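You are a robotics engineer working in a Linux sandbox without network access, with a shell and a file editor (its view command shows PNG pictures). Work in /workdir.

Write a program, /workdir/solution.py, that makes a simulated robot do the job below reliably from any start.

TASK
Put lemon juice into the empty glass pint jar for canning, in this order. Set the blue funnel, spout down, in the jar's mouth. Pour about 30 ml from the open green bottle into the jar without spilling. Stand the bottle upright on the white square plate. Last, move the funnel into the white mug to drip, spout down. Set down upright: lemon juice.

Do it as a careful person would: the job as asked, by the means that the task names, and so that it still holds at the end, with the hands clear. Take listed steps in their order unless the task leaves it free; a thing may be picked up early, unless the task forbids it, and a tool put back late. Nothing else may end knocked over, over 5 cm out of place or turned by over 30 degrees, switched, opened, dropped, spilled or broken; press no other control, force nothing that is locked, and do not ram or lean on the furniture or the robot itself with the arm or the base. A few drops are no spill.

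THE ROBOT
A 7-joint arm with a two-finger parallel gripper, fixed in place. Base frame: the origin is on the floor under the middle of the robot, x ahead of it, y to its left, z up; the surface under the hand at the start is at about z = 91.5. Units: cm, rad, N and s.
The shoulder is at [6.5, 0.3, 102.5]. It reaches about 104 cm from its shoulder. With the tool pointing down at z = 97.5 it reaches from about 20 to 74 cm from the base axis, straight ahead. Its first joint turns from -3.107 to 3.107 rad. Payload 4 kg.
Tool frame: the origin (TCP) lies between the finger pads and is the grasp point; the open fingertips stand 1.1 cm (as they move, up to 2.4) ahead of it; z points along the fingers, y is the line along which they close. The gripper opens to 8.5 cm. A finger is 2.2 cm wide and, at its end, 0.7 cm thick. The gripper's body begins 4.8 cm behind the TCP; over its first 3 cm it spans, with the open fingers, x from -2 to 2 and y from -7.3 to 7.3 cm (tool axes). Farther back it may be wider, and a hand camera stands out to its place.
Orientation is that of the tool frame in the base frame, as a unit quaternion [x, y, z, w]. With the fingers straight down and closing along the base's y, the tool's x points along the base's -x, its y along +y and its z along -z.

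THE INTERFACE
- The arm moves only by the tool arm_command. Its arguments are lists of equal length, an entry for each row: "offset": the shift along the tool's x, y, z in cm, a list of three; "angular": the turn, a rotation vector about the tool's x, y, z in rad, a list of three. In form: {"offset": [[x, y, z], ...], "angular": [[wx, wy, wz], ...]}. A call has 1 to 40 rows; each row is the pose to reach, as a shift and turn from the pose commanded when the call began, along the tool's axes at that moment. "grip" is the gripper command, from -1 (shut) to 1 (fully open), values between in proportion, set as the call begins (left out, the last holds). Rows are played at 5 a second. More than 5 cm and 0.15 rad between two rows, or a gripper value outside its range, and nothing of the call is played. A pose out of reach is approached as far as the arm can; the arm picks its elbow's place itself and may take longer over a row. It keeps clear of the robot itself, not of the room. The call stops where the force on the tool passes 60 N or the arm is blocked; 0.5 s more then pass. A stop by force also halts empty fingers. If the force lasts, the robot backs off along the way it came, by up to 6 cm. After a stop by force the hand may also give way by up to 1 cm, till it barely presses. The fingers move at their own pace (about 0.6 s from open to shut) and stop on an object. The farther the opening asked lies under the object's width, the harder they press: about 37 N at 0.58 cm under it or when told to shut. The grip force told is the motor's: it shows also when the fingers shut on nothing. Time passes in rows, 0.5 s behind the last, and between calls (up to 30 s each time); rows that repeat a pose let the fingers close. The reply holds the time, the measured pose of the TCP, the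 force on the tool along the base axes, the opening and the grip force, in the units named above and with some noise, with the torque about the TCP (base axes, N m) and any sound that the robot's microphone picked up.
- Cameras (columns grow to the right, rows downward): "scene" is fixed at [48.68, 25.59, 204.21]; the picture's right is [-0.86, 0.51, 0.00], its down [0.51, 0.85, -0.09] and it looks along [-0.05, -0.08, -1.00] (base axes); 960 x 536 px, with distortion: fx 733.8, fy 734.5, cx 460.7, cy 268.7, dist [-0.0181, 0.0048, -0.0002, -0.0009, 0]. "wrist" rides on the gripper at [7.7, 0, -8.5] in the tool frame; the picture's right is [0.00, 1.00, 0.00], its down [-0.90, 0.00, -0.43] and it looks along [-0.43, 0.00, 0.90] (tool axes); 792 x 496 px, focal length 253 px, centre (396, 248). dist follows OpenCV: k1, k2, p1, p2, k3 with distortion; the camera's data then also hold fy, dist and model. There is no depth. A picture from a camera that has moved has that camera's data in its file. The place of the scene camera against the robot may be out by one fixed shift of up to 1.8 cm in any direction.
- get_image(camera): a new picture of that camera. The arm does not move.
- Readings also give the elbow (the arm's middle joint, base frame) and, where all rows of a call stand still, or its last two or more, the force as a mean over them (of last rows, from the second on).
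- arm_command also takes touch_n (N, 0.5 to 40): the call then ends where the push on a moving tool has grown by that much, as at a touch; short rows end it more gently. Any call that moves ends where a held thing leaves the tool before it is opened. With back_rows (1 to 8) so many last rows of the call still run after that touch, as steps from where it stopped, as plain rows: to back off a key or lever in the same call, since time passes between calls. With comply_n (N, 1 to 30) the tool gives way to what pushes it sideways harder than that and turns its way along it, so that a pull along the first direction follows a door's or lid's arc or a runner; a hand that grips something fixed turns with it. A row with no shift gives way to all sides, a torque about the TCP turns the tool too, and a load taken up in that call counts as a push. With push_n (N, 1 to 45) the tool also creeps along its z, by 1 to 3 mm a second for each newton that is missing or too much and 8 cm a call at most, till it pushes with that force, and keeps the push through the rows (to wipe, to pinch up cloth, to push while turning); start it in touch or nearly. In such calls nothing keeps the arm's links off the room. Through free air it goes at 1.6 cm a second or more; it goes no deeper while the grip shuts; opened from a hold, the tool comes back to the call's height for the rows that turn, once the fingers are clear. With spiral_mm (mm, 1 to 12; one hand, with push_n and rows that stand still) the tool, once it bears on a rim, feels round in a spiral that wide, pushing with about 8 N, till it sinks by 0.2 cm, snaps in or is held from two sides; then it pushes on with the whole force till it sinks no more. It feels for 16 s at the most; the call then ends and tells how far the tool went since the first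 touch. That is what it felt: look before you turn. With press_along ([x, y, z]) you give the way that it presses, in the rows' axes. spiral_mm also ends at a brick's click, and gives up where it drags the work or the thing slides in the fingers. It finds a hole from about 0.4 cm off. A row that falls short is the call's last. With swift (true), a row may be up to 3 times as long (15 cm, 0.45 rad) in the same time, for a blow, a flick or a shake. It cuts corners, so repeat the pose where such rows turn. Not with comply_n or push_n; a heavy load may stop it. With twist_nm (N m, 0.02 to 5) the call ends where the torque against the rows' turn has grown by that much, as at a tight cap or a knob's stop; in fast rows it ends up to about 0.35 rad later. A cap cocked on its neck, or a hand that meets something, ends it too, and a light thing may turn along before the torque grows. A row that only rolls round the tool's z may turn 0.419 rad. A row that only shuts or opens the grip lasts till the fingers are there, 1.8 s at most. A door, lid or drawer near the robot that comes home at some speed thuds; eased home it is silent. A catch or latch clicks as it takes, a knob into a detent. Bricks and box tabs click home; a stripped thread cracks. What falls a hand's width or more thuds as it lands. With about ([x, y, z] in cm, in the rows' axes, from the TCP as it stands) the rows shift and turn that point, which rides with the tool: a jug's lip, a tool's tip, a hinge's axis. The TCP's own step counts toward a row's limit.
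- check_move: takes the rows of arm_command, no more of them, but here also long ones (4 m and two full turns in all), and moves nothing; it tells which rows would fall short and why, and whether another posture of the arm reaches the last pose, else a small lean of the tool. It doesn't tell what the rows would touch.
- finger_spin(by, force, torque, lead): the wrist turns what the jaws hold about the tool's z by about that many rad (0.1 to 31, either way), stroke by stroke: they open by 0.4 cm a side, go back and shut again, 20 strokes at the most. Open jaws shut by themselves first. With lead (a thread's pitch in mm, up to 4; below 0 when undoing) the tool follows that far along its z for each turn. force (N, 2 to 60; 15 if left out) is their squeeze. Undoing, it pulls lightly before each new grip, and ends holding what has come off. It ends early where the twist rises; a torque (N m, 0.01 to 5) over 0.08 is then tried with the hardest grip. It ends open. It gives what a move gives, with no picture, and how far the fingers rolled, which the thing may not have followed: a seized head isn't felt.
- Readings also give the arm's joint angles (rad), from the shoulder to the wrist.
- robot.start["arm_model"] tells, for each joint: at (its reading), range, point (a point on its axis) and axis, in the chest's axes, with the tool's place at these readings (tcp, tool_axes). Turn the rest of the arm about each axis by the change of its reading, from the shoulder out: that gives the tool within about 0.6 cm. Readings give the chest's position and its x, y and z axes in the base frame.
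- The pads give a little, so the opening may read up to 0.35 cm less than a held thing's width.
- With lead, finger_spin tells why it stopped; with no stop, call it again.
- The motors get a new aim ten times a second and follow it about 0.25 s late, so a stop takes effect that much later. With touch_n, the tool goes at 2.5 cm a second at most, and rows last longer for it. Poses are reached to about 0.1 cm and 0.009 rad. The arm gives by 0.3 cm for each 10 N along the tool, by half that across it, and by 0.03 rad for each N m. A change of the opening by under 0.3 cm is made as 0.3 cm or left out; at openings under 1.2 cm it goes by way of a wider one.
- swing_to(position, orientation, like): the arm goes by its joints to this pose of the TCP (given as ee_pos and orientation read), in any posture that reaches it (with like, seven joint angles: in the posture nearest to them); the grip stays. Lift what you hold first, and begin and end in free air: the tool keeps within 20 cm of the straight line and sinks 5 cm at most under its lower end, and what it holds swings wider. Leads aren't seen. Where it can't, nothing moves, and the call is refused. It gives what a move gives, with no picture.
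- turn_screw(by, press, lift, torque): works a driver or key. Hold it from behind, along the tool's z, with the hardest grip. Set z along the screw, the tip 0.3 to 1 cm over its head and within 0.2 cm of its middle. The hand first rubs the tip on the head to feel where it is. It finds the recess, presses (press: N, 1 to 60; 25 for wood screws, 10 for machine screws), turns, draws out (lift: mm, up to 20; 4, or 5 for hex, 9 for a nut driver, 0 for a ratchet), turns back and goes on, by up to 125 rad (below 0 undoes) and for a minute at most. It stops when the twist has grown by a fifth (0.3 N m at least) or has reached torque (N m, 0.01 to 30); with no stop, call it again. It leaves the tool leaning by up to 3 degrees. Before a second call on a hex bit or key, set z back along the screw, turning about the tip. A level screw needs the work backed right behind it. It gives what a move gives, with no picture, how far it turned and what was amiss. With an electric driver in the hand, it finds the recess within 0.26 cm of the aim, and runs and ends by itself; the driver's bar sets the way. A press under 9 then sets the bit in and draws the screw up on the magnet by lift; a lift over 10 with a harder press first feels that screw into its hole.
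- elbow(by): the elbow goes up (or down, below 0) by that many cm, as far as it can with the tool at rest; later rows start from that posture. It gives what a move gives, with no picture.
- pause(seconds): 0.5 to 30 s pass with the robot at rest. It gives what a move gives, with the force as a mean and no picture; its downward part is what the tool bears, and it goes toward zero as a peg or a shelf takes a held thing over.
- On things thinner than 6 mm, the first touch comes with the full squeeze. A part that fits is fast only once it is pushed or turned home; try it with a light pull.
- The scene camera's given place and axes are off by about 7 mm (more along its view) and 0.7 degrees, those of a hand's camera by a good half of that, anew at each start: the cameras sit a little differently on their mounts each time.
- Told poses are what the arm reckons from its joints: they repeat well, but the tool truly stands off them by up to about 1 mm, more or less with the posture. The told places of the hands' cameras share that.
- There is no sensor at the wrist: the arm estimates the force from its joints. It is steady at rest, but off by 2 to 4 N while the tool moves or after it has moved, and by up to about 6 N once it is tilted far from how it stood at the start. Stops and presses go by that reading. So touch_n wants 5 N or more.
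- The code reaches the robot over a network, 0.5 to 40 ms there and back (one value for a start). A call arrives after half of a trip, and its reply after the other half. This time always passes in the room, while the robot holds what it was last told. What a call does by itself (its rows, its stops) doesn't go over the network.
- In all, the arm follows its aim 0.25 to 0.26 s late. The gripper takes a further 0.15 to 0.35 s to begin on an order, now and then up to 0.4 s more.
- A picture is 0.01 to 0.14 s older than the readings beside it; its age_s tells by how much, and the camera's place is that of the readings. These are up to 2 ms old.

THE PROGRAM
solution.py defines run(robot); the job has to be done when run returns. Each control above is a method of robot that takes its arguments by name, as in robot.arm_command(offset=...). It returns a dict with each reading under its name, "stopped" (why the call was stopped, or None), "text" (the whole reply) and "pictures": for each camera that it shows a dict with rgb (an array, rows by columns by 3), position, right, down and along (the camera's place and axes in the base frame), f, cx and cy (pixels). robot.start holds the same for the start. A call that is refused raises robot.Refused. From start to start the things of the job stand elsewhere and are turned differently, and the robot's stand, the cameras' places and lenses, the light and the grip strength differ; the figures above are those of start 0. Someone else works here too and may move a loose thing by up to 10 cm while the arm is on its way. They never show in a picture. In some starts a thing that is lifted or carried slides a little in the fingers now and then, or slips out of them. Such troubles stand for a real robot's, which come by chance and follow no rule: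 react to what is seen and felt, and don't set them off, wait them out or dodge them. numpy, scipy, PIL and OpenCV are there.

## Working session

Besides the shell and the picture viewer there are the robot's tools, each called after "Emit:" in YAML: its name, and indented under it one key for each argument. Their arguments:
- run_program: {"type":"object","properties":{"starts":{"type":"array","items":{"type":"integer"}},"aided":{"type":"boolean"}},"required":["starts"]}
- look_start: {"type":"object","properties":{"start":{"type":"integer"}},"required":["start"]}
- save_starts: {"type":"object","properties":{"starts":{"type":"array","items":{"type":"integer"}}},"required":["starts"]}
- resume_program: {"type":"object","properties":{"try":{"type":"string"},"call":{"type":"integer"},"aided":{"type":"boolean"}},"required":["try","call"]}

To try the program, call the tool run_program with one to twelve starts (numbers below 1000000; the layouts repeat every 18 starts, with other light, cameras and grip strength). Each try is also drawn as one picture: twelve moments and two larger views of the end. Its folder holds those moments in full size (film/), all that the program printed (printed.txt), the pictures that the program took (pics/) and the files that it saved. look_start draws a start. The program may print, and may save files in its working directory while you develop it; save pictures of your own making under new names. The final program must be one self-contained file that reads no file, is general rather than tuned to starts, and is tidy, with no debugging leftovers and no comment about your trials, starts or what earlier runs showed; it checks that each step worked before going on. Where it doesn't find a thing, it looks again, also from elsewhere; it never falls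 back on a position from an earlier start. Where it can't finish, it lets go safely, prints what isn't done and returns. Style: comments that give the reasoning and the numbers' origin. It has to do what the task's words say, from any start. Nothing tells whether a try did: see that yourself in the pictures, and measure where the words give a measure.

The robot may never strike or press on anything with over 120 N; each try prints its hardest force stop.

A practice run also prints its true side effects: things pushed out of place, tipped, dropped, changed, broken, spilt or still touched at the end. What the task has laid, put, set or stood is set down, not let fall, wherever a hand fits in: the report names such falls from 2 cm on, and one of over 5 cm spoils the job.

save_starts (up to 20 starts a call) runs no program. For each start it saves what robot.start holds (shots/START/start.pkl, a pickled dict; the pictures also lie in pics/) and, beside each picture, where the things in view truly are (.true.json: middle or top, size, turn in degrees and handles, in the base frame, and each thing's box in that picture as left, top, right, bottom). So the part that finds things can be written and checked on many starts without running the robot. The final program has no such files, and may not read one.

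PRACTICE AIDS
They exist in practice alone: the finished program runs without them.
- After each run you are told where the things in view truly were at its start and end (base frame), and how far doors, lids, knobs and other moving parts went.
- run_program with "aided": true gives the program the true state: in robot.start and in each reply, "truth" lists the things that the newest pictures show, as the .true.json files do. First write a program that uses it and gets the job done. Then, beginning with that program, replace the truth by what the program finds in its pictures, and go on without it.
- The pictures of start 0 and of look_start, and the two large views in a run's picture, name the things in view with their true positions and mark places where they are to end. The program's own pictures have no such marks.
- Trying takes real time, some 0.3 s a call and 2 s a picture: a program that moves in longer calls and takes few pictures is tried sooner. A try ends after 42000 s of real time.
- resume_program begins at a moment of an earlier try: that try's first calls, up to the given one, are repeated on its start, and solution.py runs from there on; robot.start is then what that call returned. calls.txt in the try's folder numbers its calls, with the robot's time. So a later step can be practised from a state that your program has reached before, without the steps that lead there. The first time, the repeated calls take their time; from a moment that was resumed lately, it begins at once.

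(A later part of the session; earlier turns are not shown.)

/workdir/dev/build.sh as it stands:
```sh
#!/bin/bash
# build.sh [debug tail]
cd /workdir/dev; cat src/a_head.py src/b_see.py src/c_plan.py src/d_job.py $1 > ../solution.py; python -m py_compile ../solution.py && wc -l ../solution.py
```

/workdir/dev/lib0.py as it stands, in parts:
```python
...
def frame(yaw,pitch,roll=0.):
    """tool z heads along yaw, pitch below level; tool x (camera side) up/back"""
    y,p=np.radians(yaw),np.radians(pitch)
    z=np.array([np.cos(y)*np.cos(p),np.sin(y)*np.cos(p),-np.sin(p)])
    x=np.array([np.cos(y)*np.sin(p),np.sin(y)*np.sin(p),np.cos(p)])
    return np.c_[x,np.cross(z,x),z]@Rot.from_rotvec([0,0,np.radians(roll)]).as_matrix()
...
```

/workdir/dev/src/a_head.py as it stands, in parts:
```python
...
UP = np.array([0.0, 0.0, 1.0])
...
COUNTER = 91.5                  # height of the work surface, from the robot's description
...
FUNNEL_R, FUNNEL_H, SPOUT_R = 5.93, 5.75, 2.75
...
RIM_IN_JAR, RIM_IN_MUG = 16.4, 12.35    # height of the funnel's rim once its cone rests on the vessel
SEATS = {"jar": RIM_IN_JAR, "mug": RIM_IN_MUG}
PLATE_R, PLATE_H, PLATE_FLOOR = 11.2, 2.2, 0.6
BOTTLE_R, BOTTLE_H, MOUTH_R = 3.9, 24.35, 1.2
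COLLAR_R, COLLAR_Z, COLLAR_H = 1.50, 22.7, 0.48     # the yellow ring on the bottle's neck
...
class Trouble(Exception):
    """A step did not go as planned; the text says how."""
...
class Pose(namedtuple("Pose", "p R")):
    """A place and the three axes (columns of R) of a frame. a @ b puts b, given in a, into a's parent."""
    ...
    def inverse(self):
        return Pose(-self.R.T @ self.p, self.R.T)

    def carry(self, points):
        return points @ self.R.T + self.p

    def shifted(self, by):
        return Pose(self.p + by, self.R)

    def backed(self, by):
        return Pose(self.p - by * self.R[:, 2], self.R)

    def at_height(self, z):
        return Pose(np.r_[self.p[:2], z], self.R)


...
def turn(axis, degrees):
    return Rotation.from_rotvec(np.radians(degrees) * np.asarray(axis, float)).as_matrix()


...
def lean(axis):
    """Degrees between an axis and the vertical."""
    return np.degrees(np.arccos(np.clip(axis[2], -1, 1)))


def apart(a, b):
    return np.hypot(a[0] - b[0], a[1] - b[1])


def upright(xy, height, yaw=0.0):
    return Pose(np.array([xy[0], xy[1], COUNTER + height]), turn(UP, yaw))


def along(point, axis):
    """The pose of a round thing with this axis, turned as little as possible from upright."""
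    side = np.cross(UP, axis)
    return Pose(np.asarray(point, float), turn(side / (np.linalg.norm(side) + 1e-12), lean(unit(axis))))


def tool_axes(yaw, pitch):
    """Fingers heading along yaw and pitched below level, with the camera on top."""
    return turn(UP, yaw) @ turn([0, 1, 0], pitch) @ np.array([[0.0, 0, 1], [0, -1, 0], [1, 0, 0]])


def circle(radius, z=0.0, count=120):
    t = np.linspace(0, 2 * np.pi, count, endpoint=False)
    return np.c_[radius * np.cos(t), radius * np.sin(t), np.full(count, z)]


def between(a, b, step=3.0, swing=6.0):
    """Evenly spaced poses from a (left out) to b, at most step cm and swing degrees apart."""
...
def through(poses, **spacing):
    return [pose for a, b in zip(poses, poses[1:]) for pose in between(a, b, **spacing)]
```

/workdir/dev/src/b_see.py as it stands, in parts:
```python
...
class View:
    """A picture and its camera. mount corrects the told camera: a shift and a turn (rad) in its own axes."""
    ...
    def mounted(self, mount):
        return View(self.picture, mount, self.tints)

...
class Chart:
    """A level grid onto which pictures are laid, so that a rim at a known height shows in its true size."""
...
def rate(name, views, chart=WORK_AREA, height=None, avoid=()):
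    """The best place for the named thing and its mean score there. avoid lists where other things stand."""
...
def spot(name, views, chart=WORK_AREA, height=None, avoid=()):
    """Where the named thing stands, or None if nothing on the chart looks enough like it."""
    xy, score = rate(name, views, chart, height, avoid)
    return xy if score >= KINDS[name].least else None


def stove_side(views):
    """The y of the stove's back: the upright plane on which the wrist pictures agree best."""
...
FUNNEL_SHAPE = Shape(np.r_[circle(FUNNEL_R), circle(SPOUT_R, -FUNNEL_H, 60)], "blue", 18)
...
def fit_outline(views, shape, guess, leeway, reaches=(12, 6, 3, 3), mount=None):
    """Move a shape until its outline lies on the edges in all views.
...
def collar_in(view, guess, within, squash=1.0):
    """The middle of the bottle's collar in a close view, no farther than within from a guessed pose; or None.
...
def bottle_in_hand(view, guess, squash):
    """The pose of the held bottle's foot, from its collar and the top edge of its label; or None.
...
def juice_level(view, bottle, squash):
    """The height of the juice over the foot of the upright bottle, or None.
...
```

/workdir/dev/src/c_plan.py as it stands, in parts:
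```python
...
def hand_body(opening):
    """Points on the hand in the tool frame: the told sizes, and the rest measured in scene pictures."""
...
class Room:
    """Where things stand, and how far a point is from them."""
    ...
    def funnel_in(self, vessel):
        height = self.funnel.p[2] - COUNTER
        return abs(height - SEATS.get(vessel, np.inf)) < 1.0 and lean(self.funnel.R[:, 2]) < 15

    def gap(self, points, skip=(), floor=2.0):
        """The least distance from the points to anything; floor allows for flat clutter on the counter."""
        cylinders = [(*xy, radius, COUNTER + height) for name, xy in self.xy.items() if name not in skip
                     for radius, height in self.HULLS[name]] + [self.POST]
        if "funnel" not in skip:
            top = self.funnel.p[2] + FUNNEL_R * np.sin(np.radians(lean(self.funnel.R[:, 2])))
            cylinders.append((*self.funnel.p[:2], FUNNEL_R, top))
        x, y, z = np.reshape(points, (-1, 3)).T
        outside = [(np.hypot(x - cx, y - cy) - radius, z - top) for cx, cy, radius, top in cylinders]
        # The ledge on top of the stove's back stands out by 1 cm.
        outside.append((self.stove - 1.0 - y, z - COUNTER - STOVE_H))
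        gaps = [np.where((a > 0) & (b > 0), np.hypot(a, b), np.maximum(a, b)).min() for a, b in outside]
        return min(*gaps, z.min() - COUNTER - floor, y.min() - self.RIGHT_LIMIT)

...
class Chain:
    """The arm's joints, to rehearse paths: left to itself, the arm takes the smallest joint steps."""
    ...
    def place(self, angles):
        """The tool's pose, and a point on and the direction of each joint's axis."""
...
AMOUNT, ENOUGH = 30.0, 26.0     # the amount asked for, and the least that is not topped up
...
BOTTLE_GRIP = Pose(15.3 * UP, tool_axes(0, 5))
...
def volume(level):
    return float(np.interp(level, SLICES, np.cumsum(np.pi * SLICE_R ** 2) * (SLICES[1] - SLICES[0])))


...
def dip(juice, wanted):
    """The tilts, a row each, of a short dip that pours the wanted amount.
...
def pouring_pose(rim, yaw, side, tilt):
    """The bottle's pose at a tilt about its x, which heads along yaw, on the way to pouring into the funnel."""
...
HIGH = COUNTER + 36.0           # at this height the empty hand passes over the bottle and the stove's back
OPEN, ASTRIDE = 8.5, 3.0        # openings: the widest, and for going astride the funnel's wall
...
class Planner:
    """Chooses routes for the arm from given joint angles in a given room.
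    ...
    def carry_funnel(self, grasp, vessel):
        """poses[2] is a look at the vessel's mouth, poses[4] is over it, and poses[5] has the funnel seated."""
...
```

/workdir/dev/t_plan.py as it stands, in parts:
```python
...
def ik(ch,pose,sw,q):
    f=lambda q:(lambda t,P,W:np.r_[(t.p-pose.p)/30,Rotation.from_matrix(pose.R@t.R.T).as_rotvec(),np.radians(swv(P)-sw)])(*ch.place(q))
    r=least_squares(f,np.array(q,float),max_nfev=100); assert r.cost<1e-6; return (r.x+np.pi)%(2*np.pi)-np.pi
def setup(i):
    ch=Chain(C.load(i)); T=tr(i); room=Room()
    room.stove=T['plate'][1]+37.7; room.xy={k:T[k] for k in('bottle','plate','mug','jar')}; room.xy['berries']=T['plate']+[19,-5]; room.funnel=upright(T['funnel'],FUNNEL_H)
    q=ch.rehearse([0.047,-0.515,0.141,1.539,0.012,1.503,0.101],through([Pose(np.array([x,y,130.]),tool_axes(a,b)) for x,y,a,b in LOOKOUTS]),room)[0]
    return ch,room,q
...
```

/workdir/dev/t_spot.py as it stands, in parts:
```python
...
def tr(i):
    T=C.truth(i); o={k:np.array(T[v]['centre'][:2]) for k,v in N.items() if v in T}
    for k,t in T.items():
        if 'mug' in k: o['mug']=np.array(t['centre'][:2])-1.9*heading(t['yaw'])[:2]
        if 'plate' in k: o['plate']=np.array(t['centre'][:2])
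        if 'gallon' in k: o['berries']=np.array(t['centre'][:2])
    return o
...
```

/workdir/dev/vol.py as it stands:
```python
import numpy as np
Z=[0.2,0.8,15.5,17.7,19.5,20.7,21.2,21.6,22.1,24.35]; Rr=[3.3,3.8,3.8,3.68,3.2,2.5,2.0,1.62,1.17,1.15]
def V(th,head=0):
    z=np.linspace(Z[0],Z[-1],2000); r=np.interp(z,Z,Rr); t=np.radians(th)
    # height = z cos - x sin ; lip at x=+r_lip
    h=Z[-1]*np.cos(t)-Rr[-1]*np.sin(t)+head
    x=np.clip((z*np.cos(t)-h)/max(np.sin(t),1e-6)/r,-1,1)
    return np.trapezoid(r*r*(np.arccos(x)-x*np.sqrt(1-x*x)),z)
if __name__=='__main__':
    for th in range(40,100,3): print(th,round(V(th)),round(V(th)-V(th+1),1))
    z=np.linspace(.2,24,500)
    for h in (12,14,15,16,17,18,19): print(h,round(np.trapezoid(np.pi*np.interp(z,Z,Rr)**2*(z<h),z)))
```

View /workdir/start0/pics/000_scene.png

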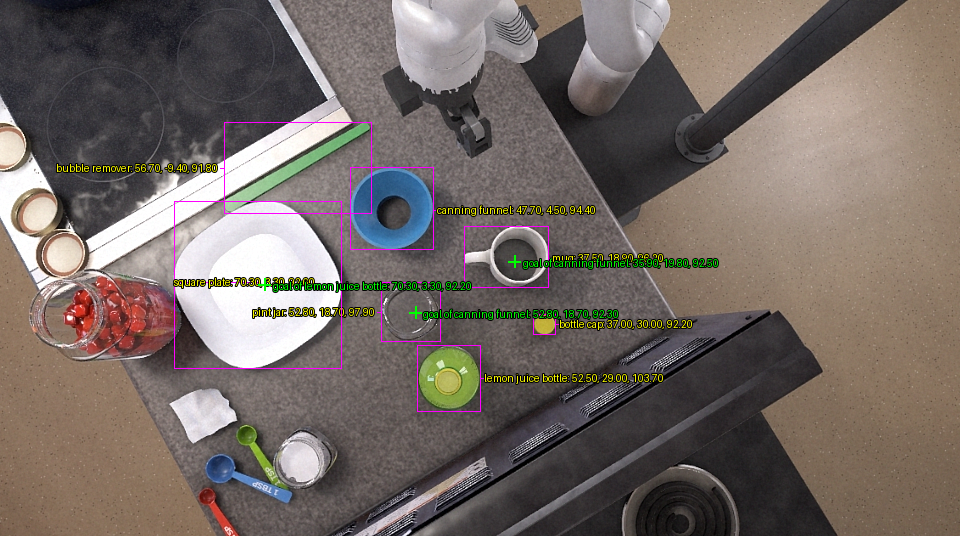

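```bash
cd /workdir; cat dev/lib0.py dev/e8.py; cat runs/008_start14/printed.txt | cut -c1-250 | tail -40; cat dev/flow0.py dev/lev1.py
```

```text
import numpy as np, cv2, json, pickle
from scipy.spatial.transform import Rotation as Rot
np.set_printoptions(precision=3,suppress=True,linewidth=160)
def frame(yaw,pitch,roll=0.):
    """tool z heads along yaw, pitch below level; tool x (camera side) up/back"""
    y,p=np.radians(yaw),np.radians(pitch)
    z=np.array([np.cos(y)*np.cos(p),np.sin(y)*np.cos(p),-np.sin(p)])
    x=np.array([np.cos(y)*np.sin(p),np.sin(y)*np.sin(p),np.cos(p)])
    return np.c_[x,np.cross(z,x),z]@Rot.from_rotvec([0,0,np.radians(roll)]).as_matrix()
class Arm:
    def __init__(s,robot): s.r=robot; s.s=robot.start; s.n=0
    @property
    def p(s): return np.array(s.s['ee_pos'],float)
    @property
    def R(s): return Rot.from_quat(s.s['orientation']).as_matrix()
    def rows(s,poses,**kw):
        p0,R0=s.p,s.R
        s.s=s.r.arm_command(offset=[(R0.T@(p-p0)).tolist() for p,R in poses],angular=[Rot.from_matrix(R0.T@R).as_rotvec().tolist() for p,R in poses],**kw)
        if s.s['stopped']: print('STOP',s.s['stopped'])
        return s.s
    def move(s,p,R=None,step=3.5,astep=0.12,**kw):
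        p=np.array(p,float); R=s.R if R is None else R
        p0,R0=s.p,s.R; w=Rot.from_matrix(R0.T@R).as_rotvec()
        n=int(max(1,np.ceil(np.linalg.norm(p-p0)/step),np.ceil(np.linalg.norm(w)/astep)))
        P=[(p0+(p-p0)*k/n,R0@Rot.from_rotvec(w*k/n).as_matrix()) for k in range(1,n+1)]
        for i in range(0,n,40):
            s.rows(P[i:i+40],**kw)
            if s.s['stopped']: break
        return s.s
    def swing(s,p,R,like=None):
        kw={} if like is None else dict(like=list(like))
        s.s=s.r.swing_to(position=list(map(float,p)),orientation=Rot.from_matrix(R).as_quat().tolist(),**kw); return s.s
    def grip(s,g,n=1): return s.rows([(s.p,s.R)]*n,grip=g)
    def pic(s,cam='wrist'):
        o=s.r.get_image(camera=cam); s.last=o; return o['pictures'][cam]
def run(robot):
    a=Arm(robot)
    a.move(a.p+[0,0,4])
    a.swing([30,-4,130],frame(0,55),like=[0,-.5,0,1.7,0,1.1,0]); a.pic(); print(a.s['joint angles'],a.s['time'])
    a.pic('scene')
    a.move([30,16,130],frame(10,55)); a.pic()
    a.move([50,16,130],frame(30,60)); a.pic()
    a.move([48,-4,130],frame(-20,60)); a.pic(); print(a.s['joint angles'],a.s['time'])
pre 5.1 [49.57, -13.51, 102.51] [0.8, 0.9, 0.5] None [0.06, -0.1, 0.08] 2.96 0.0 [-1.299, 1.011, -1.377, 1.34, 0.215, 1.443, 3.061]
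grip 9.1 [50.59, -8.24, 96.71] [0.3, -0.1, 1.2] [0.44, -0.11, 1.12] [0.01, -0.19, 0.11] 0.43 31.6 [-1.267, 1.199, -1.552, 1.522, 0.476, 1.281, 2.826]
    canning funnel {'centre': [51.5, -2.7, 95.4], 'yaw': -90.0, 'tilt': 13, 'foot_top_z': [91.3, 99.6]}
lift 11.9 [50.64, -8.16, 114.8] [0.2, 0.4, 0.2] None [-0.01, -0.07, -0.01] 0.43 31.8 [-1.197, 0.97, -1.684, 1.168, 0.3, 1.62, 2.735]
    canning funnel {'centre': [51.5, -2.6, 113.5], 'yaw': -90.0, 'tilt': 12, 'foot_top_z': [109.4, 117.6]}
over 14.6 [39.7, 7.06, 110.79] [0.1, 0.7, 0.2] None [-0.06, -0.01, 0.14] 0.43 31.4 [-1.414, 0.848, -1.88, 1.824, 0.183, 1.138, 2.539]
STOP stopped in row 8: the force on the tool changed by as much as was asked; the commanded pose now lies on the row's line, as far along as the tool got
in 16.8 [39.71, 7.13, 108.4] [-0.1, 0.3, 0.5] None [0.15, -0.27, -0.02] 0.43 31.4 [-1.407, 0.864, -1.841, 1.878, 0.202, 1.08, 2.56]
[ 0.014  0.055 11.654]
    canning funnel {'centre': [40.6, 12.7, 107.1], 'yaw': -89.0, 'tilt': 13, 'foot_top_z': [103.0, 111.3]}
    pint jar {'centre': [40.6, 12.2, 97.9], 'yaw': 156.0, 'tilt': 0, 'foot_top_z': [91.5, 104.3]}
    canning funnel {'centre': [40.7, 12.2, 105.1], 'yaw': -86.0, 'tilt': 0, 'foot_top_z': [102.1, 108.0]}
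    pint jar {'centre': [40.6, 12.2, 97.9], 'yaw': 156.0, 'tilt': 0, 'foot_top_z': [91.5, 104.3]}
sw 24.6 [56.28, 10.69, 115.97] [0.1, 1.4, 2.4] None [-0.22, -0.06, 0.09] 8.5 0.0 [-1.171, 1.019, -1.426, 1.766, -0.648, 0.735, 1.808]
at 33.6 [60.99, 23.78, 106.81] [-0.5, 1.1, 2.3] [-0.31, 1.09, 2.29] [-0.11, -0.21, -0.07] 8.5 0.1 [-0.827, 1.272, -1.421, 1.815, -0.648, 0.307, 2.004]
grip 35.5 [60.97, 23.72, 106.86] [-1.3, 0.1, 2.6] [-0.71, 0.79, 2.67] [-0.13, -0.12, -0.13] 6.98 34.5 [-0.827, 1.274, -1.422, 1.815, -0.648, 0.307, 2.002]
    lemon juice bottle {'centre': [61.0, 23.9, 103.7], 'yaw': 33.0, 'tilt': 0, 'foot_top_z': [91.5, 115.9]}
lift 40.6 [61.07, 23.9, 111.79] [-1.0, 1.9, -6.8] [-1.01, 1.89, -6.83] [0.0, -0.11, -0.34] 6.98 34.2 [-0.833, 1.145, -1.431, 1.777, -0.71, 0.368, 1.937]
    lemon juice bottle {'centre': [61.1, 24.0, 108.6], 'yaw': 33.0, 'tilt': 0, 'foot_top_z': [96.4, 120.8]}
near 46.8 [52.6, 12.14, 111.0] [-0.4, 1.6, -8.0] [-0.37, 1.62, -8.03] [0.21, -0.31, -0.06] 6.98 34.2 [-1.011, 1.136, -1.307, 1.588, -0.471, 1.101, 1.806]
    lemon juice bottle {'centre': [52.6, 12.3, 107.8], 'yaw': 53.0, 'tilt': 0, 'foot_top_z': [95.6, 120.1]}
[(0, [53.8, 12.3, 110.8]), (10, [53.5, 12.3, 110.4]), (20, [53.2, 12.3, 110.1]), (30, [52.7, 12.3, 110.1]), (40, [52.0, 12.3, 110.4]), (50, [51.1, 12.3, 110.8]), (60, [50.0, 12.3, 111.3]), (70, [50.5, 12.3, 111.3]), (80, [50.7, 12.3, 111.6])]
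6.98 33.9
75 74.96
77.5 77.88
import numpy as np
from vol import V
from scipy.interpolate import RegularGridInterpolator
from scipy.optimize import least_squares
TH=np.arange(60,92,.5); H=np.linspace(0,2.5,26); VV=np.array([[V(t,h) for h in H] for t in TH])
def head(th,v):
    if th<=60: return 0
    i=(th-60)*2; k=int(i); row=VV[k]*(1-i+k)+VV[k+1]*(i-k); return np.interp(v,row,H)
def dip(v,th,hold,up,down,x):
    # up: seconds for last 8 deg; down: deg/s
    T=[0,up,up+hold,up+hold+12/down]; A=[th-8,th,th,th-12]; dt=.05; v0=v
    for t in np.arange(0,T[-1],dt): v-=dt*x[0]*head(np.interp(t,T,A)+x[2],v)**x[1]
    return v
runs=[[(73.46,8.9,.8,24,1),(74.46,8.9,.8,24,2.6),(75.23,8.9,.8,25,9.7),(75.95,8.9,.8,25,25),(77.11,8.9,.8,25,47),(78.22,8.9,.8,26,67),(80.14,8.9,.8,26,113),(83.18,8.9,.8,27,198)],
[(76.6,7.6,.8,10,27.5),(77.11,7.6,.8,10,44.3)],[(75.13,9.6,2.4,5,9.8),(75.95,9.6,2.4,5,24.1),(76.84,9.6,2.4,5,30)]]
def res(x,pr=False):
    o=[]
    for r in runs:
        v=x[3]
        for th,hold,up,dn,ml in r:
            v=dip(v,th,hold,up,dn,x); o.append(x[3]-v-ml)
            if pr: print(th,ml,round(x[3]-v,1),end=' | ')
    return np.r_[o,x[2]*2]
r=least_squares(res,[30,2,0,775],diff_step=1e-3,x_scale=[5,.2,.3,5]); print(r.x); res(r.x,1)
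from common import *
import sys,glob
D=sys.argv[1]+'/pics/'
h0=None
for n in sys.argv[2:]:
    p=loadpic(D+n+'_wrist.png'); g=p['rgb'][:,385:405,1].astype(float).mean(1)+p['rgb'][:,385:405,0].astype(float).mean(1)
    d=g[2:]-g[:-2]; k=190+np.argmax(d[190:300]); w=np.clip(d[k-3:k+4],0,None); v=(w*np.arange(k-3,k+4)).sum()/w.sum()+1
    r=ray(p,[[395,v]])[0]; h=r[2]/np.hypot(*r[:2])*10.45; h0=h0 or h; print(n,round(v,2),round(h,3),'ml',round((h0-h)*44.2,1))
```

```bash
cd /workdir/dev; (M=b Q='[-1.384,0.522,-1.203,1.59,2.197,-1.321,-1.41]' python t_plan.py > /tmp/pb.txt 2>&1 &) ; M=f python t_plan.py > /tmp/pf.txt 2>&1; sleep 45; cat /tmp/pf.txt /tmp/pb.txt; python - <<'E'
import sys; sys.path.insert(0,'.')
from t_spot import tr
import numpy as np
for i in range(18):
    T=tr(i); print(i,{k:v.round(1).tolist() for k,v in T.items() if k!='berries'}, round(np.linalg.norm(T['jar']-T['bottle']),1))
E
```

```text
 0 pinch 45 g0.5 s0.35 jar 15 g0.5 s0.51 up4 | pinch 60 g3.4 s0.41 mug 75 g3.4 s0.40 up4 |  5
 1 pinch 60 g3.0 s0.53 jar 60 g3.0 s0.51 up0 | pinch 45 g3.4 s0.37 mug 45 g3.4 s0.34 up4 |  3
 2 pinch -30 g3.0 s0.27 jar -15 g3.0 s0.43 up0 | pinch 45 g2.2 s0.48 mug 45 g2.2 s0.45 up0 |  3
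 3 pinch 90 g3.0 s0.36 jar 75 g3.0 s0.34 up0 | pinch 30 g3.4 s0.35 mug 30 g3.4 s0.41 up4 |  3
 4 pinch 60 g3.0 s0.56 jar 60 g3.0 s0.56 up0 | pinch 45 g3.4 s0.46 mug 45 g3.4 s0.42 up4 |  3
 5 pinch 75 g0.5 s0.35 jar 105 g0.5 s0.31 up0 | pinch 60 g2.2 s0.42 mug 60 g2.2 s0.37 up0 |  4
 6 pinch 75 g2.6 s0.39 jar 75 g3.0 s0.36 up0 | pinch 60 g3.4 s0.37 mug 45 g3.4 s0.41 up4 |  4
 7 pinch -15 g2.1 s0.18 jar 0 g3.0 s0.35 up0 | pinch 45 g2.1 s0.37 mug 30 g2.1 s0.50 up0 |  4
 8 pinch 75 g3.0 s0.43 jar 75 g3.0 s0.40 up0 | pinch 60 g3.4 s0.35 mug 60 g3.4 s0.34 up4 |  3
 9 pinch 60 g3.0 s0.55 jar 60 g3.0 s0.52 up0 | pinch 60 g3.4 s0.39 mug 60 g3.4 s0.48 up4 |  3
10 pinch 30 g2.0 s0.35 jar 0 g2.0 s0.51 up4 | pinch 60 g3.4 s0.38 mug 75 g3.4 s0.43 up4 |  4
11 pinch 75 g3.0 s0.50 jar 75 g3.0 s0.47 up0 | pinch 60 g3.4 s0.39 mug 60 g3.4 s0.43 up4 |  3
12 pinch 75 g3.0 s0.40 jar 75 g3.0 s0.38 up0 | pinch 60 g2.1 s0.40 mug 60 g2.1 s0.39 up0 |  3
13 pinch 60 g0.3 s0.56 jar 105 g0.3 s0.39 up0 | pinch 60 g3.4 s0.45 mug 60 g3.4 s0.38 up4 |  4
14 pinch 75 g2.9 s0.42 jar 75 g3.0 s0.39 up0 | pinch 45 g3.4 s0.40 mug 45 g3.4 s0.43 up4 |  3
15 pinch 75 g2.4 s0.41 jar 75 g3.0 s0.38 up0 | pinch 45 g3.4 s0.33 mug 45 g3.4 s0.47 up4 |  3
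16 pinch 45 g3.8 s0.27 jar 60 g3.8 s0.31 up16 | pinch 60 g2.2 s0.42 mug 90 g2.2 s0.43 up0 |  5
17 pinch -45 g0.5 s0.46 jar 15 g0.5 s0.61 up0 | pinch 60 g2.2 s0.44 mug 60 g2.2 s0.41 up0 |  3
 0 NOGRASP  0
 1 grasp 75 g4.0 s0.66 pour (50, -1) g4.0 s0.24 plate 50 g5.1 s0.50 |  7
 2 NOGRASP  0
 3 grasp 110 g2.9 s0.40 pour (100, -1) g3.4 s0.23 plate 60 g5.8 s0.48 |  9
 4 grasp 105 g3.2 s0.45 pour (90, -1) g3.4 s0.33 plate 60 g5.6 s0.66 |  7
 5 grasp 85 g1.6 s0.38 pour (100, 1) g2.5 s0.41 plate 50 g2.5 s0.62 |  7
 6 grasp 80 g3.4 s0.62 pour (110, -1) g3.4 s0.23 plate 60 g5.3 s0.53 |  9
 7 grasp 100 g3.4 s0.39 pour (100, -1) g3.4 s0.24 plate 50 g5.1 s0.57 |  7
 8 grasp 60 g3.4 s0.66 pour (110, -1) g3.4 s0.28 plate 50 g5.1 s0.56 |  7
 9 grasp 80 g3.4 s0.68 pour (80, -1) g3.4 s0.44 plate 60 g5.9 s0.69 |  7
10 NOGRASP  0
11 grasp 90 g3.4 s0.56 pour (80, -1) g3.4 s0.41 plate 80 g5.3 s0.49 |  6
12 grasp 80 g3.4 s0.70 pour (80, -1) g3.4 s0.48 plate 60 g5.6 s0.71 |  7
13 grasp 100 g2.2 s0.51 pour (80, -1) g3.4 s0.35 plate 80 g5.2 s0.34 |  5
14 grasp 80 g3.4 s0.72 pour (100, -1) g3.4 s0.29 plate 60 g5.3 s0.59 |  8
15 grasp 85 g3.4 s0.72 pour (100, -1) g3.4 s0.30 plate 60 g5.7 s0.61 |  8
16 grasp 80 g2.5 s0.44 pour (110, 1) g2.6 s0.36 plate 80 g2.6 s0.48 |  6
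17 grasp 80 g3.1 s0.67 pour (80, -1) g3.4 s0.43 plate 60 g4.8 s0.72 |  6
[-1.384  0.522 -1.203  1.59   2.197 -1.321 -1.41 ] [  8.865 -20.289 139.253]
0 {'funnel': [47.7, 4.5], 'bottle': [52.5, 29.0], 'jar': [52.8, 18.7], 'plate': [70.3, 3.3], 'mug': [35.9, 19.8]} 10.3
1 {'funnel': [50.8, -5.8], 'bottle': [61.2, 12.6], 'jar': [41.9, 8.6], 'plate': [70.3, -6.7], 'mug': [31.4, -4.8]} 19.7
2 {'funnel': [49.2, -4.2], 'bottle': [53.4, 27.4], 'jar': [51.4, 14.4], 'plate': [70.3, -1.7], 'mug': [34.6, -12.7]} 13.2
3 {'funnel': [54.6, 5.5], 'bottle': [51.0, 23.4], 'jar': [39.9, 6.6], 'plate': [75.3, -1.7], 'mug': [38.8, -10.8]} 20.1
4 {'funnel': [56.5, -3.0], 'bottle': [57.6, 26.5], 'jar': [43.6, 14.8], 'plate': [75.3, -1.7], 'mug': [42.4, 0.7]} 18.2
5 {'funnel': [49.7, -6.9], 'bottle': [37.9, 11.7], 'jar': [48.3, 19.7], 'plate': [70.3, -6.7], 'mug': [35.6, -10.6]} 13.1
6 {'funnel': [48.7, -4.7], 'bottle': [51.3, 17.3], 'jar': [32.1, 11.0], 'plate': [70.3, -1.7], 'mug': [31.8, -13.2]} 20.2
7 {'funnel': [48.4, -5.7], 'bottle': [55.3, 21.5], 'jar': [39.7, 10.2], 'plate': [70.3, -6.7], 'mug': [36.6, -18.2]} 19.3
8 {'funnel': [50.9, -2.3], 'bottle': [64.0, 14.2], 'jar': [31.1, 12.4], 'plate': [70.3, -6.7], 'mug': [32.1, -8.8]} 32.9
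9 {'funnel': [55.0, -5.4], 'bottle': [68.6, 27.8], 'jar': [46.5, 17.7], 'plate': [75.3, -1.7], 'mug': [39.3, 2.1]} 24.3
10 {'funnel': [49.1, -4.6], 'bottle': [50.9, 28.1], 'jar': [49.6, 16.1], 'plate': [70.3, -1.7], 'mug': [35.7, 11.4]} 12.1
11 {'funnel': [51.5, 2.0], 'bottle': [64.2, 25.1], 'jar': [46.4, 17.8], 'plate': [70.3, 3.3], 'mug': [37.6, 2.8]} 19.2
12 {'funnel': [50.5, -4.0], 'bottle': [65.8, 26.1], 'jar': [44.1, 18.9], 'plate': [70.3, -1.7], 'mug': [33.9, -7.7]} 22.9
13 {'funnel': [51.9, 3.5], 'bottle': [65.1, 32.4], 'jar': [51.3, 30.7], 'plate': [75.3, 3.3], 'mug': [39.2, 10.8]} 13.9
14 {'funnel': [51.5, -3.0], 'bottle': [61.0, 23.8], 'jar': [40.6, 12.2], 'plate': [70.3, -1.7], 'mug': [36.8, -6.2]} 23.5
15 {'funnel': [48.0, -3.6], 'bottle': [54.7, 28.9], 'jar': [35.7, 11.1], 'plate': [70.3, -1.7], 'mug': [33.2, -10.6]} 26.0
16 {'funnel': [43.0, 1.9], 'bottle': [48.7, 31.3], 'jar': [62.7, 30.3], 'plate': [70.3, 3.3], 'mug': [31.3, 20.8]} 14.0
17 {'funnel': [47.7, 2.9], 'bottle': [63.5, 21.7], 'jar': [50.5, 27.3], 'plate': [70.3, -1.7], 'mug': [34.9, -7.3]} 14.2
```

```bash
cd /workdir/dev; cat > /tmp/sw.py <<'E'
import sys; sys.path.insert(0,'/workdir/dev')
import os; os.chdir('/workdir/dev')
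from t_plan import *
ch,room,q=setup(0)
print(q, ch.limits.T)
qs=np.array([-1.384,0.522,-1.203,1.59,2.197,-1.321,-1.41])
for name,a,b in (('to',q,qs),('back',qs,np.array([0.047,-0.515,0.141,1.539,0.012,1.503,0.101]))):
  print(name)
  for s in np.linspace(0,1,9):
    t,P,W=ch.place(a+s*(b-a)); hb=t.carry(hand_body(8.5)); print(round(s,2),t.p.round(0),P[3].round(0),hb[:,2].min().round(0),hb[:,1].max().round(0))
for sw in (25,35,45):
  for g in (qs,[.5,.3,.5,1.5,1.2,-1.3,-1],[-1.384,0.522,-1.203,1.59,-0.945,1.321,1.73]):
    print(sw,ik(ch,Pose(np.array([50,5,130.]),tool_axes(70,10)),sw,g))
E
python /tmp/sw.py; grep -h "swing" ../runs/008_start14/calls.txt | head; cat ../runs/009_start0/calls.txt | cut -c1-200
```

```text
[-0.121 -0.031 -0.154  1.2    0.184  1.482 -0.353] [[-3.054 -2.199 -3.054  0.035 -3.054 -2.042 -3.054]
 [ 3.054  2.199  3.054  2.531  3.054  2.042  3.054]]
to
0.0 [ 48.  -4. 130.] [  5.  -0. 145.] 128.0 6.0
0.12 [ 57. -12. 133.] [  7.  -1. 145.] 131.0 4.0
0.25 [ 65. -16. 136.] [ 10.  -2. 144.] 135.0 1.0
0.38 [ 71. -17. 140.] [ 11.  -4. 144.] 136.0 -2.0
0.5 [ 75. -14. 141.] [ 13.  -7. 143.] 136.0 -5.0
0.62 [ 75.  -9. 140.] [ 13. -10. 143.] 134.0 -2.0
0.75 [ 71.  -2. 137.] [ 13. -14. 142.] 131.0 3.0
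0.88 [ 62.   3. 133.] [ 11. -17. 141.] 128.0 7.0
1.0 [ 50.   5. 128.] [  9. -20. 139.] 124.0 8.0
back
0.0 [ 50.   5. 128.] [  9. -20. 139.] 124.0 8.0
0.12 [ 62.   5. 131.] [ 11. -15. 142.] 127.0 9.0
0.25 [ 69.   1. 136.] [ 11.  -9. 143.] 130.0 6.0
0.38 [ 71.  -5. 140.] [  9.  -4. 144.] 135.0 2.0
0.5 [ 67. -11. 143.] [  5.  -0. 145.] 138.0 0.0
0.62 [ 59. -15. 143.] [  1.   2. 144.] 139.0 3.0
0.75 [ 50. -15. 140.] [ -4.   3. 143.] 137.0 4.0
0.88 [ 40. -11. 134.] [-10.   2. 141.] 132.0 3.0
1.0 [ 30.  -4. 130.] [-15.  -2. 139.] 129.0 3.0
25 [-1.293  0.41  -0.99   1.544  2.075 -1.464 -1.391]
25 [-1.293  0.41  -0.99   1.544  2.075 -1.464 -1.391]
25 [-1.292  0.41  -0.989  1.546 -1.067  1.464  1.753]
35 [-1.389  0.506 -1.218  1.541  2.196 -1.346 -1.463]
35 [-1.389  0.506 -1.218  1.541  2.196 -1.346 -1.463]
35 [-1.389  0.506 -1.216  1.543 -0.946  1.346  1.681]
45 [-1.433  0.608 -1.396  1.54   2.329 -1.237 -1.552]
45 [ 1.612 -0.601  1.675  1.596  2.327 -1.244 -1.545]
45 [-1.432  0.608 -1.395  1.542 -0.813  1.237  1.592]
16 24.6 s swing_to
1 1.4 s arm_command
2 10.2 s swing_to
3 10.2 s get_image
4 10.2 s get_image
5 13.3 s arm_command
6 13.3 s get_image
7 15.8 s arm_command
8 15.8 s get_image
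9 18.7 s arm_command
10 18.8 s get_image
```

```bash
cd /workdir/dev; (M=b Q='[-1.389,0.506,-1.216,1.543,-0.946,1.346,1.681]' python t_plan.py 1 3 4 5 6 7 8 9 > /tmp/pb1.txt 2>&1 &) ; M=b Q='[-1.389,0.506,-1.216,1.543,-0.946,1.346,1.681]' python t_plan.py 11 12 13 14 15 16 17 > /tmp/pb2.txt 2>&1; sleep 12; cat /tmp/pb1.txt /tmp/pb2.txt
```

```text
 1 grasp 85 g2.5 s0.47 pour (90, 1) g2.5 s0.42 plate 50 g2.5 s0.41 |  7
 3 grasp 110 g2.5 s0.40 pour (90, 1) g2.5 s0.36 plate 60 g2.5 s0.35 |  9
 4 grasp 105 g2.5 s0.45 pour (100, 1) g2.5 s0.48 plate 60 g2.5 s0.47 |  8
 5 grasp 85 g1.6 s0.38 pour (100, 1) g2.5 s0.41 plate 50 g2.5 s0.61 |  6
 6 grasp 80 g2.5 s0.62 pour (100, 1) g2.5 s0.29 plate 60 g2.5 s0.25 |  10
 7 grasp 100 g2.5 s0.39 pour (90, 1) g2.5 s0.34 plate 50 g2.5 s0.39 |  7
 8 grasp 75 g2.5 s0.72 pour (100, 1) g2.5 s0.25 plate 50 g2.5 s0.23 |  8
 9 grasp 85 g2.5 s0.70 pour (90, 1) g2.5 s0.38 plate 60 g2.5 s0.42 |  7
[-1.384  0.522 -1.202  1.591 -0.945  1.321  1.734] [  8.87  -20.281 139.256]
11 grasp 90 g2.5 s0.58 pour (90, 1) g2.5 s0.37 plate 80 g2.5 s0.42 |  7
12 grasp 85 g2.5 s0.72 pour (100, 1) g2.5 s0.47 plate 60 g2.5 s0.51 |  7
13 grasp 100 g2.2 s0.34 pour (100, 1) g2.5 s0.60 plate 70 g2.5 s0.64 |  6
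14 grasp 95 g2.5 s0.47 pour (100, 1) g2.5 s0.41 plate 60 g2.5 s0.39 |  8
15 grasp 90 g2.5 s0.72 pour (100, 1) g2.5 s0.35 plate 60 g2.5 s0.33 |  9
16 grasp 80 g2.5 s0.37 pour (110, 1) g2.6 s0.43 plate 80 g2.6 s0.48 |  7
17 grasp 95 g2.4 s0.37 pour (120, 1) g2.4 s0.34 plate 60 g2.4 s0.55 |  6
[-1.384  0.522 -1.202  1.591 -0.945  1.321  1.733] [  8.858 -20.298 139.248]
```

```bash
cd /workdir/dev; cat > src/d_job.py <<'E'
# ---------------------------------------------------------------------------------------------- the arm

class Arm:
    """Moves given as poses in the base frame. A move that is stopped or falls short raises Trouble."""

    def __init__(self, robot):
        self.robot, self.reading = robot, robot.start
        self.mount = np.zeros(6)

    @property
    def pose(self):
        return Pose(np.array(self.reading["ee_pos"], float),
                    Rotation.from_quat(self.reading["orientation"]).as_matrix())

    @property
    def opening(self):
        return self.reading["opening"]

    def play(self, poses, opening=None, **options):
        """Play the poses as rows and tell why that was stopped, if it was.

        Rows count from the measured pose, which takes the sag under a load out of the next move.
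        """
        if opening is not None:
            options["grip"] = 2 * opening / OPEN - 1
        for first in range(0, len(poses), 40):
            steps = [self.pose.inverse() @ pose for pose in poses[first:first + 40]]
            self.reading = self.robot.arm_command(
                offset=[step.p.tolist() for step in steps],
                angular=[Rotation.from_matrix(step.R).as_rotvec().tolist() for step in steps], **options)
            if self.reading["stopped"]:
                return self.reading["stopped"]
        return None

    def rows(self, poses, **options):
        stopped = self.play(poses, **options)
        if stopped or np.linalg.norm(self.pose.p - poses[-1].p) > 1.0:
            raise Trouble(f"a move did not arrive ({stopped or 'out of reach'})")

    def move(self, *poses, step=3.0, swing=6.0, **options):
        """Go through the poses, resting for a row at each so that no corner is cut."""
        legs = zip((self.pose,) + poses, poses)
        self.rows([row for a, b in legs for row in between(a, b, step, swing) + [b]], **options)

    def swing(self, pose, posture):
        self.reading = self.robot.swing_to(
            position=pose.p.tolist(), orientation=Rotation.from_matrix(pose.R).as_quat().tolist(), like=posture)
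        if self.reading["stopped"]:
            raise Trouble(f"a swing did not arrive ({self.reading['stopped']})")

    def lower(self, goal, force):
        """Creep to the goal and tell how far above it something was touched, or None if nothing was."""
        stopped = self.play(between(self.pose, goal, step=0.3), touch_n=force)
        return self.pose.p[2] - goal.p[2] if stopped else None

    def grip(self, opening):
        self.play([self.pose] * 4, opening)

    def pause(self, seconds):
        self.reading = self.robot.pause(seconds=seconds)

    def look(self):
        return View(self.robot.get_image(camera="wrist")["pictures"]["wrist"], self.mount)


# ---------------------------------------------------------------------------------------------- the job

# Where the hand looks from (x, y, yaw, pitch). From the first, the arm is out of the scene camera's way.
LOOKOUTS = [[(30, -4, 0, 55), (30, 16, 10, 55), (50, 16, 30, 60), (48, -4, -20, 60)],
            [(30, -4, 0, 55), (38, 20, 30, 45), (58, 10, 10, 50), (44, -12, -15, 60)]]
ELBOW_UP = [0.0, -0.5, 0.0, 1.7, 0.0, 1.1, 0.0]     # a posture with every joint far from its limits
# With the elbow leaning out to the right, the wrist can hold the hand level and roll it for the pour.
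ELBOW_OUT = [-1.39, 0.51, -1.22, 1.54, -0.95, 1.35, 1.68]


class Job:
    def __init__(self, robot):
        self.robot, self.arm, self.chain, self.room = robot, Arm(robot), Chain(robot.start), Room()
        self.calibrated = False
        self.views = []                 # the wrist views of the last survey
        self.scene_shift = np.zeros(2)  # corrects the scene camera's told place
        self.poured = 0.0
        self.held = None                # the name of what is in the hand
        self.grasp = None               # the tool's pose in the frame of what it holds
        self.trail = []                 # poses that lead back to where that was taken

    def planner(self):
        return Planner(self.chain, self.room, self.arm.reading["joint angles"], self.arm.pose)

    @staticmethod
    def chosen(route, goal):
        if route is None:
            raise Trouble(f"there is no clear way to {goal}")
        return route

    # ---- looking

    def scene(self):
        return View(self.robot.get_image(camera="scene")["pictures"]["scene"]).shifted(self.scene_shift)

    def survey(self, lookouts):
        """Look round with the empty hand and find everything anew."""
        arm, room = self.arm, self.room
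        poses = [Pose(np.array([x, y, HIGH + 2.5]), tool_axes(yaw, pitch)) for x, y, yaw, pitch in lookouts]
        arm.play(between(arm.pose, arm.pose.at_height(max(arm.pose.p[2], HIGH + 2.5))))
        arm.grip(OPEN)
        arm.swing(poses[0], ELBOW_UP)
        self.overview, self.views = self.scene(), [arm.look()]
        for pose in poses[1:]:
            arm.move(pose, step=4.0)
            self.views.append(arm.look())

        self.find_funnel()
        seen = spot("funnel", [self.overview], Chart(room.funnel.p, 10.0), room.funnel.p[2] - COUNTER)
        if not self.calibrated and seen is not None and apart(seen, room.funnel.p) < 4.0:
            self.scene_shift = self.scene_shift + room.funnel.p[:2] - seen
            self.overview = View(self.overview.picture).shifted(self.scene_shift)
        if room.stove is None:
            room.stove = stove_side(self.views)

        for name in ("bottle", "plate", "berries", "mug", "jar"):
            if room.funnel_in(name):
                room.xy[name] = room.funnel.p[:2]
            elif not (name == "plate" and room.bottle_on_plate()):
                avoid = [room.funnel.p, room.xy["bottle"], room.xy["mug"]] if name == "jar" else []
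                xy = spot(name, self.views + [self.overview], avoid=avoid)
                if xy is not None:
                    room.xy[name] = xy
                elif name != "berries":
                    raise Trouble(f"the {name} was not found")
            if name == "bottle":
                room.xy[name] = spot("collar", self.views, Chart(room.xy[name], 4.0, cell=0.1))
                if room.xy[name] is None:
                    raise Trouble("the bottle does not stand upright")

    def find_funnel(self):
        """Fit the funnel to the survey's views; while it stands on the counter, that calibrates the camera."""
        heights = (FUNNEL_H, RIM_IN_MUG, RIM_IN_JAR)
        ratings = [rate("funnel", self.views, height=height) for height in heights]
        best = int(np.argmax([score for _, score in ratings]))
        guess = upright(ratings[best][0], heights[best])
        if self.calibrated:
            fit = fit_outline(self.views, FUNNEL_SHAPE, guess, (1.5, 1.0, 8.0))
        else:
            fit = fit_outline(self.views, FUNNEL_SHAPE, guess, (1.5, 0.05, 0.3), mount=np.zeros(6))
        if np.sum(fit.support > 0.6) < 2:
            raise Trouble("the funnel was not found")
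        self.room.funnel = fit.pose
        if not self.calibrated:
            self.arm.mount = fit.mount
            self.views = [view.mounted(fit.mount) for view in self.views]

    def see_funnel(self, view):
        """Make sure that the funnel is still in its place, and give its exact pose."""
        fit = fit_outline([view], FUNNEL_SHAPE, self.room.funnel, (1.0, 0.3, 2.0), reaches=(25, 12, 6, 3))
        if fit.support[0] < 0.4 or apart(fit.pose.p, self.room.funnel.p) > 1.2:
            raise Trouble("the funnel has been moved")
        return fit.pose

    def see_bottle(self):
        """Make sure that the bottle is still in its place, and give that place exactly."""
        collar = collar_in(self.arm.look(), upright(self.room.xy["bottle"], COLLAR_Z), 1.5)
        if collar is None:
            raise Trouble("the bottle has been moved")
        return collar[:2]

    def see_held_funnel(self):
        """Measure how the funnel sits in the fingers; gives the view."""
        view, tool = self.arm.look(), self.arm.pose
        fit = fit_outline([view], FUNNEL_SHAPE, tool @ self.grasp.inverse(), (0.7, 0.7, 8.0), (30, 20, 12, 6, 3))
        # The wall holds the pads 0.4 cm apart.
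        if self.arm.opening < 0.15 or fit.support[0] < 0.45:
            raise Trouble("the funnel is not properly in the fingers")
        self.grasp = fit.pose.inverse() @ tool
        return view

    def see_held_bottle(self):
        """Measure how the bottle sits in the fingers; gives the view and the bottle's pose."""
        view, tool = self.arm.look(), self.arm.pose
        bottle = bottle_in_hand(view, tool @ self.grasp.inverse(), self.squash()) if self.arm.opening > 6 else None
        if bottle is None:
            raise Trouble("the bottle is not properly in the fingers")
        self.grasp = bottle.inverse() @ tool
        return view, bottle

    def squash(self):
        return self.arm.opening / (2 * BOTTLE_R)

    def juice(self):
        """The millilitres in the bottle, held upright."""
        for _ in range(3):
            self.arm.pause(1.5)     # lets the juice come to rest
            level = juice_level(*self.see_held_bottle(), self.squash())
            if level is not None:
                return volume(level)
        raise Trouble("the juice level cannot be seen")

    # ---- the funnel

    def move_funnel(self, vessel):
        self.take_funnel(vessel)
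        self.seat_funnel(vessel)

    def take_funnel(self, vessel):
        arm, room = self.arm, self.room
        poses = self.chosen(self.planner().take_funnel(vessel), "the funnel").poses
        arm.move(*poses[1:3], opening=ASTRIDE)
        self.see_funnel(arm.look())
        arm.move(poses[3])
        view = arm.look()
        funnel = self.see_funnel(view)
        if not self.calibrated:
            # A near view together with the far ones tells the camera's shift from its turn.
            fit = fit_outline(self.views + [view], FUNNEL_SHAPE, room.funnel, (1.5, 0.05, 0.3), mount=arm.mount)
            funnel, arm.mount, self.calibrated = fit.pose, fit.mount, True
        grasp, room.funnel = poses[4].shifted(funnel.p - room.funnel.p), funnel
        arm.move(grasp.backed(4.0))
        arm.move(grasp, step=0.5, touch_n=8.0)
        self.close_on("funnel", funnel)
        # A short lift shows whether it is held, before it is high enough to fall far.
        arm.move(arm.pose.shifted(1.5 * UP), step=0.5)
        self.see_held_funnel()
        arm.move(arm.pose.shifted(3.0 * UP), step=1.0)

    def seat_funnel(self, vessel):
        arm, room = self.arm, self.room
        for _ in range(3):
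            poses = self.chosen(self.planner().carry_funnel(self.grasp, vessel), f"the {vessel}").poses
            arm.move(*poses[1:3], step=2.0, swing=5.0)
            view = self.see_held_funnel()
            others = [room.xy[name] for name in ("jar", "mug", "bottle") if name != vessel]
            xy = spot(vessel, [view], Chart(room.xy[vessel], 15.0, cell=0.1), avoid=others)
            if xy is None:
                raise Trouble(f"the {vessel} is no longer there")
            room.xy[vessel], moved = xy, apart(xy, room.xy[vessel])
            if moved < 1.0:
                break
        else:
            raise Trouble(f"the {vessel} does not stay in its place")

        def seated():
            """The tool's pose with the funnel, as it now sits in the fingers, level in the vessel."""
            funnel = poses[5] @ self.grasp.inverse()
            level = along(funnel.p, funnel.R[:, 2]).R.T @ funnel.R
            return Pose(upright(room.xy[vessel], SEATS[vessel]).p, level) @ self.grasp

        over = poses[4].p - poses[5].p
        arm.move(seated().at_height(poses[3].p[2]), seated().shifted(over), step=1.5)
        self.see_held_funnel()
        # The jar's mouth leaves the spout 0.2 cm of play: where it lands on the lip, it is tried that far round.
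        for nudge in [np.zeros(3), *circle(0.3, count=6)]:
            arm.move(seated().shifted(nudge + over * 0.75), step=1.0, swing=3.0)
            touched = arm.lower(seated().shifted(nudge - 0.1 * UP), force=5.0)
            if touched is None or touched < 1.0:
                return self.release()
            arm.move(arm.pose.shifted(UP), step=0.5)
            self.see_held_funnel()
        raise Trouble(f"the spout does not go into the {vessel}")

    # ---- the bottle

    def take_bottle(self, poses, grip, opening):
        """Go along a planned approach, checking on the way, and close the fingers on the bottle."""
        arm, room = self.arm, self.room
        arm.move(*poses[1:3], opening=opening)
        self.see_bottle()
        arm.move(poses[3])
        xy = self.see_bottle()
        grasp, room.xy["bottle"] = poses[4].shifted(np.r_[xy - room.xy["bottle"], 0]), xy
        arm.move(grasp.backed(6.0))
        arm.move(grasp, step=0.5, touch_n=8.0)
        self.close_on("bottle", (grasp @ grip.inverse()).at_height(COUNTER + room.footing(xy)))

    def serve(self):
        """Take the bottle, pour what is still missing, and stand it on the plate."""
        arm = self.arm
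        arm.swing(self.chain.place(np.array(ELBOW_OUT))[0], ELBOW_OUT)
        self.take_bottle(self.chosen(self.planner().serve(self.poured < ENOUGH), "the bottle").poses, BOTTLE_GRIP, OPEN)
        arm.move(arm.pose.shifted(1.0 * UP), step=0.4)
        self.see_held_bottle()
        if self.poured < ENOUGH:
            self.pour()
        self.stand_bottle(self.room.xy["plate"])

    def pour(self):
        arm, room = self.arm, self.room
        deepest = dip(self.juice() - AMOUNT, AMOUNT).max()
        route = self.chosen(self.planner().pour(self.grasp, deepest), "the pouring place")
        arm.move(*route.poses[1:4], step=1.5, swing=4.0)

        def poses(tilts):
            return [pouring_pose(room.funnel.p, *route.way, tilt) @ self.grasp for tilt in tilts]

        juice = self.juice()
        for _ in range(5):
            # Too little can be topped up and too much cannot, so the aim is 1 ml low.
            tilts = dip(juice, AMOUNT - 1.0 - self.poured)
            arm.rows(through([arm.pose] + poses(np.r_[np.linspace(0, tilts[0], 22), tilts[0]]), step=2.0))
            arm.pause(1.0)
            self.see_held_bottle()
            arm.move(*poses(tilts[:1]))
            arm.rows(poses(tilts[1:]))
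            arm.pause(1.5)      # lets the last drop fall into the funnel
            arm.rows(through([arm.pose] + poses(np.linspace(tilts[-1], 0, 20)), step=2.0))
            before, juice = juice, self.juice()
            self.poured += before - juice
            if self.poured >= ENOUGH:
                return
        raise Trouble("too little juice comes out")

    def stand_bottle(self, xy):
        planned = self.grasp
        poses = self.chosen(self.planner().stand_bottle(planned, xy, self.room.footing(xy)), "the plate").poses
        self.arm.move(*poses[1:4], step=1.5, swing=4.0)
        self.see_held_bottle()
        self.set_down(poses[4] @ planned.inverse() @ self.grasp)
        self.room.xy["bottle"] = xy

    # ---- holding and letting go

    def close_on(self, name, pose):
        self.arm.grip(0.0)
        self.held, self.grasp = name, pose.inverse() @ self.arm.pose

    def set_down(self, goal):
        """Stand what is held where the tool's pose goal puts it, feeling for the surface, and let go."""
        self.arm.move(goal.shifted(1.0 * UP), step=0.8, swing=3.0)
        if self.arm.lower(goal.shifted(-1.0 * UP), force=6.0) is None:
            raise Trouble("nothing was felt under what is held")
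        self.release()

    def release(self):
        self.arm.grip(2.0 if self.held == "funnel" else OPEN)
        self.held = None
        self.arm.move(self.arm.pose.backed(7.0), step=1.0)

    def recover(self):
        raise SystemExit

    # ---- the order of things

    def next_step(self):
        room = self.room
        if self.poured < ENOUGH and not room.funnel_in("jar"):
            return lambda: self.move_funnel("jar")
        if self.poured < ENOUGH or not room.bottle_on_plate():
            return self.serve
        if not room.funnel_in("mug"):
            return lambda: self.move_funnel("mug")
        return None


def run(robot):
    job = Job(robot)
    for _ in range(5):
        try:
            job.survey(LOOKOUTS[0])
            step = job.next_step()
            if step is None:
                print(f"Done: {job.poured:.0f} ml poured.")
                return
            step()
        except (Trouble, robot.Refused) as trouble:
            print(trouble)
            return
E
python - <<'E'
p='/workdir/dev/src/c_plan.py'; s=open(p).read()
s=s.replace('''    def gap(self, points, skip=(), floor=2.0):''','''    def footing(self, xy):
        """The height of what the bottle stands on at this place."""
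        return PLATE_FLOOR if apart(xy, self.xy["plate"]) < PLATE_R else 0.0

    def bottle_on_plate(self):
        # The plate's flat floor reaches 6.5 cm from its middle.
        return "plate" in self.xy and apart(self.xy["bottle"], self.xy["plate"]) < 6.5 - BOTTLE_R

    def gap(self, points, skip=(), floor=2.0):''')
open(p,'w').write(s)
E
cat > dbg.py <<'E'


# ======== DEBUG
np.set_printoptions(precision=2, suppress=True, linewidth=200)
_T = {}
def _wrap(cls, name, after):
    old = getattr(cls, name)
    def new(self, *a, **k):
        r = old(self, *a, **k); after(self, r, *a); return r
    setattr(cls, name, new)
def _truth(r):
    t = r.get("truth") if isinstance(r, dict) else None
    if t:
        things = t["things"] if isinstance(t, dict) and "things" in t else t
        if isinstance(things, dict): things = [x for v in things.values() for x in (v["things"] if isinstance(v, dict) else v)]
        for x in things:
            for k in ("funnel", "juice bottle", "pint jar", "mug", "plate"):
                if k in x["name"]: _T[k.split()[-1]] = x
def _t(k):
    x = _T.get(k)
    return "" if x is None else f" T{x['centre']} tilt{x.get('tilt')} z{x.get('foot_top_z')}"
class _R:
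    def __init__(s, r): s.r = r; s.start = r.start; s.Refused = r.Refused; s.n = 0; _truth(r.start)
    def __getattr__(s, k):
        def f(**kw):
            o = getattr(s.r, k)(**kw); s.n += 1; _truth(o)
            if o.get("stopped"): print(f"  #{s.n} STOP", o["stopped"][:70], o["ee_pos"])
            elif "sound" in o.get("text", "") or "heard" in o.get("text", ""): print(f"  #{s.n}", [l for l in o["text"].split("\n") if "sound" in l or "heard" in l])
            return o
        return f
def _f(P): return f"{(P.p - 2.875 * P.R[:, 2])} lean{lean(P.R[:, 2]):.1f}"
_wrap(Job, "survey", lambda j, r, *a: print(f"#{j.robot.n} survey t{j.arm.reading['time']:.0f} f{j.room.funnel.p}", *[f"{k}{v}" for k, v in j.room.xy.items()], f"st{j.room.stove:.1f}"))
_wrap(Job, "see_funnel", lambda j, r, *a: print(f"#{j.robot.n} funnel", _f(r), _t("funnel")))
_wrap(Job, "see_bottle", lambda j, r, *a: print(f"#{j.robot.n} bottle", r, _t("bottle")))
_wrap(Job, "see_held_funnel", lambda j, r, *a: print(f"#{j.robot.n} held f", _f(j.arm.pose @ j.grasp.inverse()), j.grasp.p, _t("funnel")))
_wrap(Job, "see_held_bottle", lambda j, r, *a: print(f"#{j.robot.n} held b", r[1].carry(12.2 * UP), f"lean{lean(r[1].R[:, 2]):.1f}", j.grasp.p, _t("bottle")))
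_wrap(Job, "juice", lambda j, r, *a: print(f"#{j.robot.n} juice {r:.1f}"))
_wrap(Job, "seat_funnel", lambda j, r, v: print(f"#{j.robot.n} seated", j.room.xy[v], _t(v)))
_wrap(Arm, "lower", lambda j, r, *a: print(f"#{j.robot.n} lower", r))
_chosen = Job.chosen
def _c(route, goal):
    if route: print(f"route {goal}: gap{route.gap:.1f} cost{route.cost:.1f}", route.way or "")
    return _chosen(route, goal)
Job.chosen = staticmethod(_c)
_run = run
def run(robot):
    _run(_R(robot))
E
./build.sh dbg.py
```

```text
1209 ../solution.py
```

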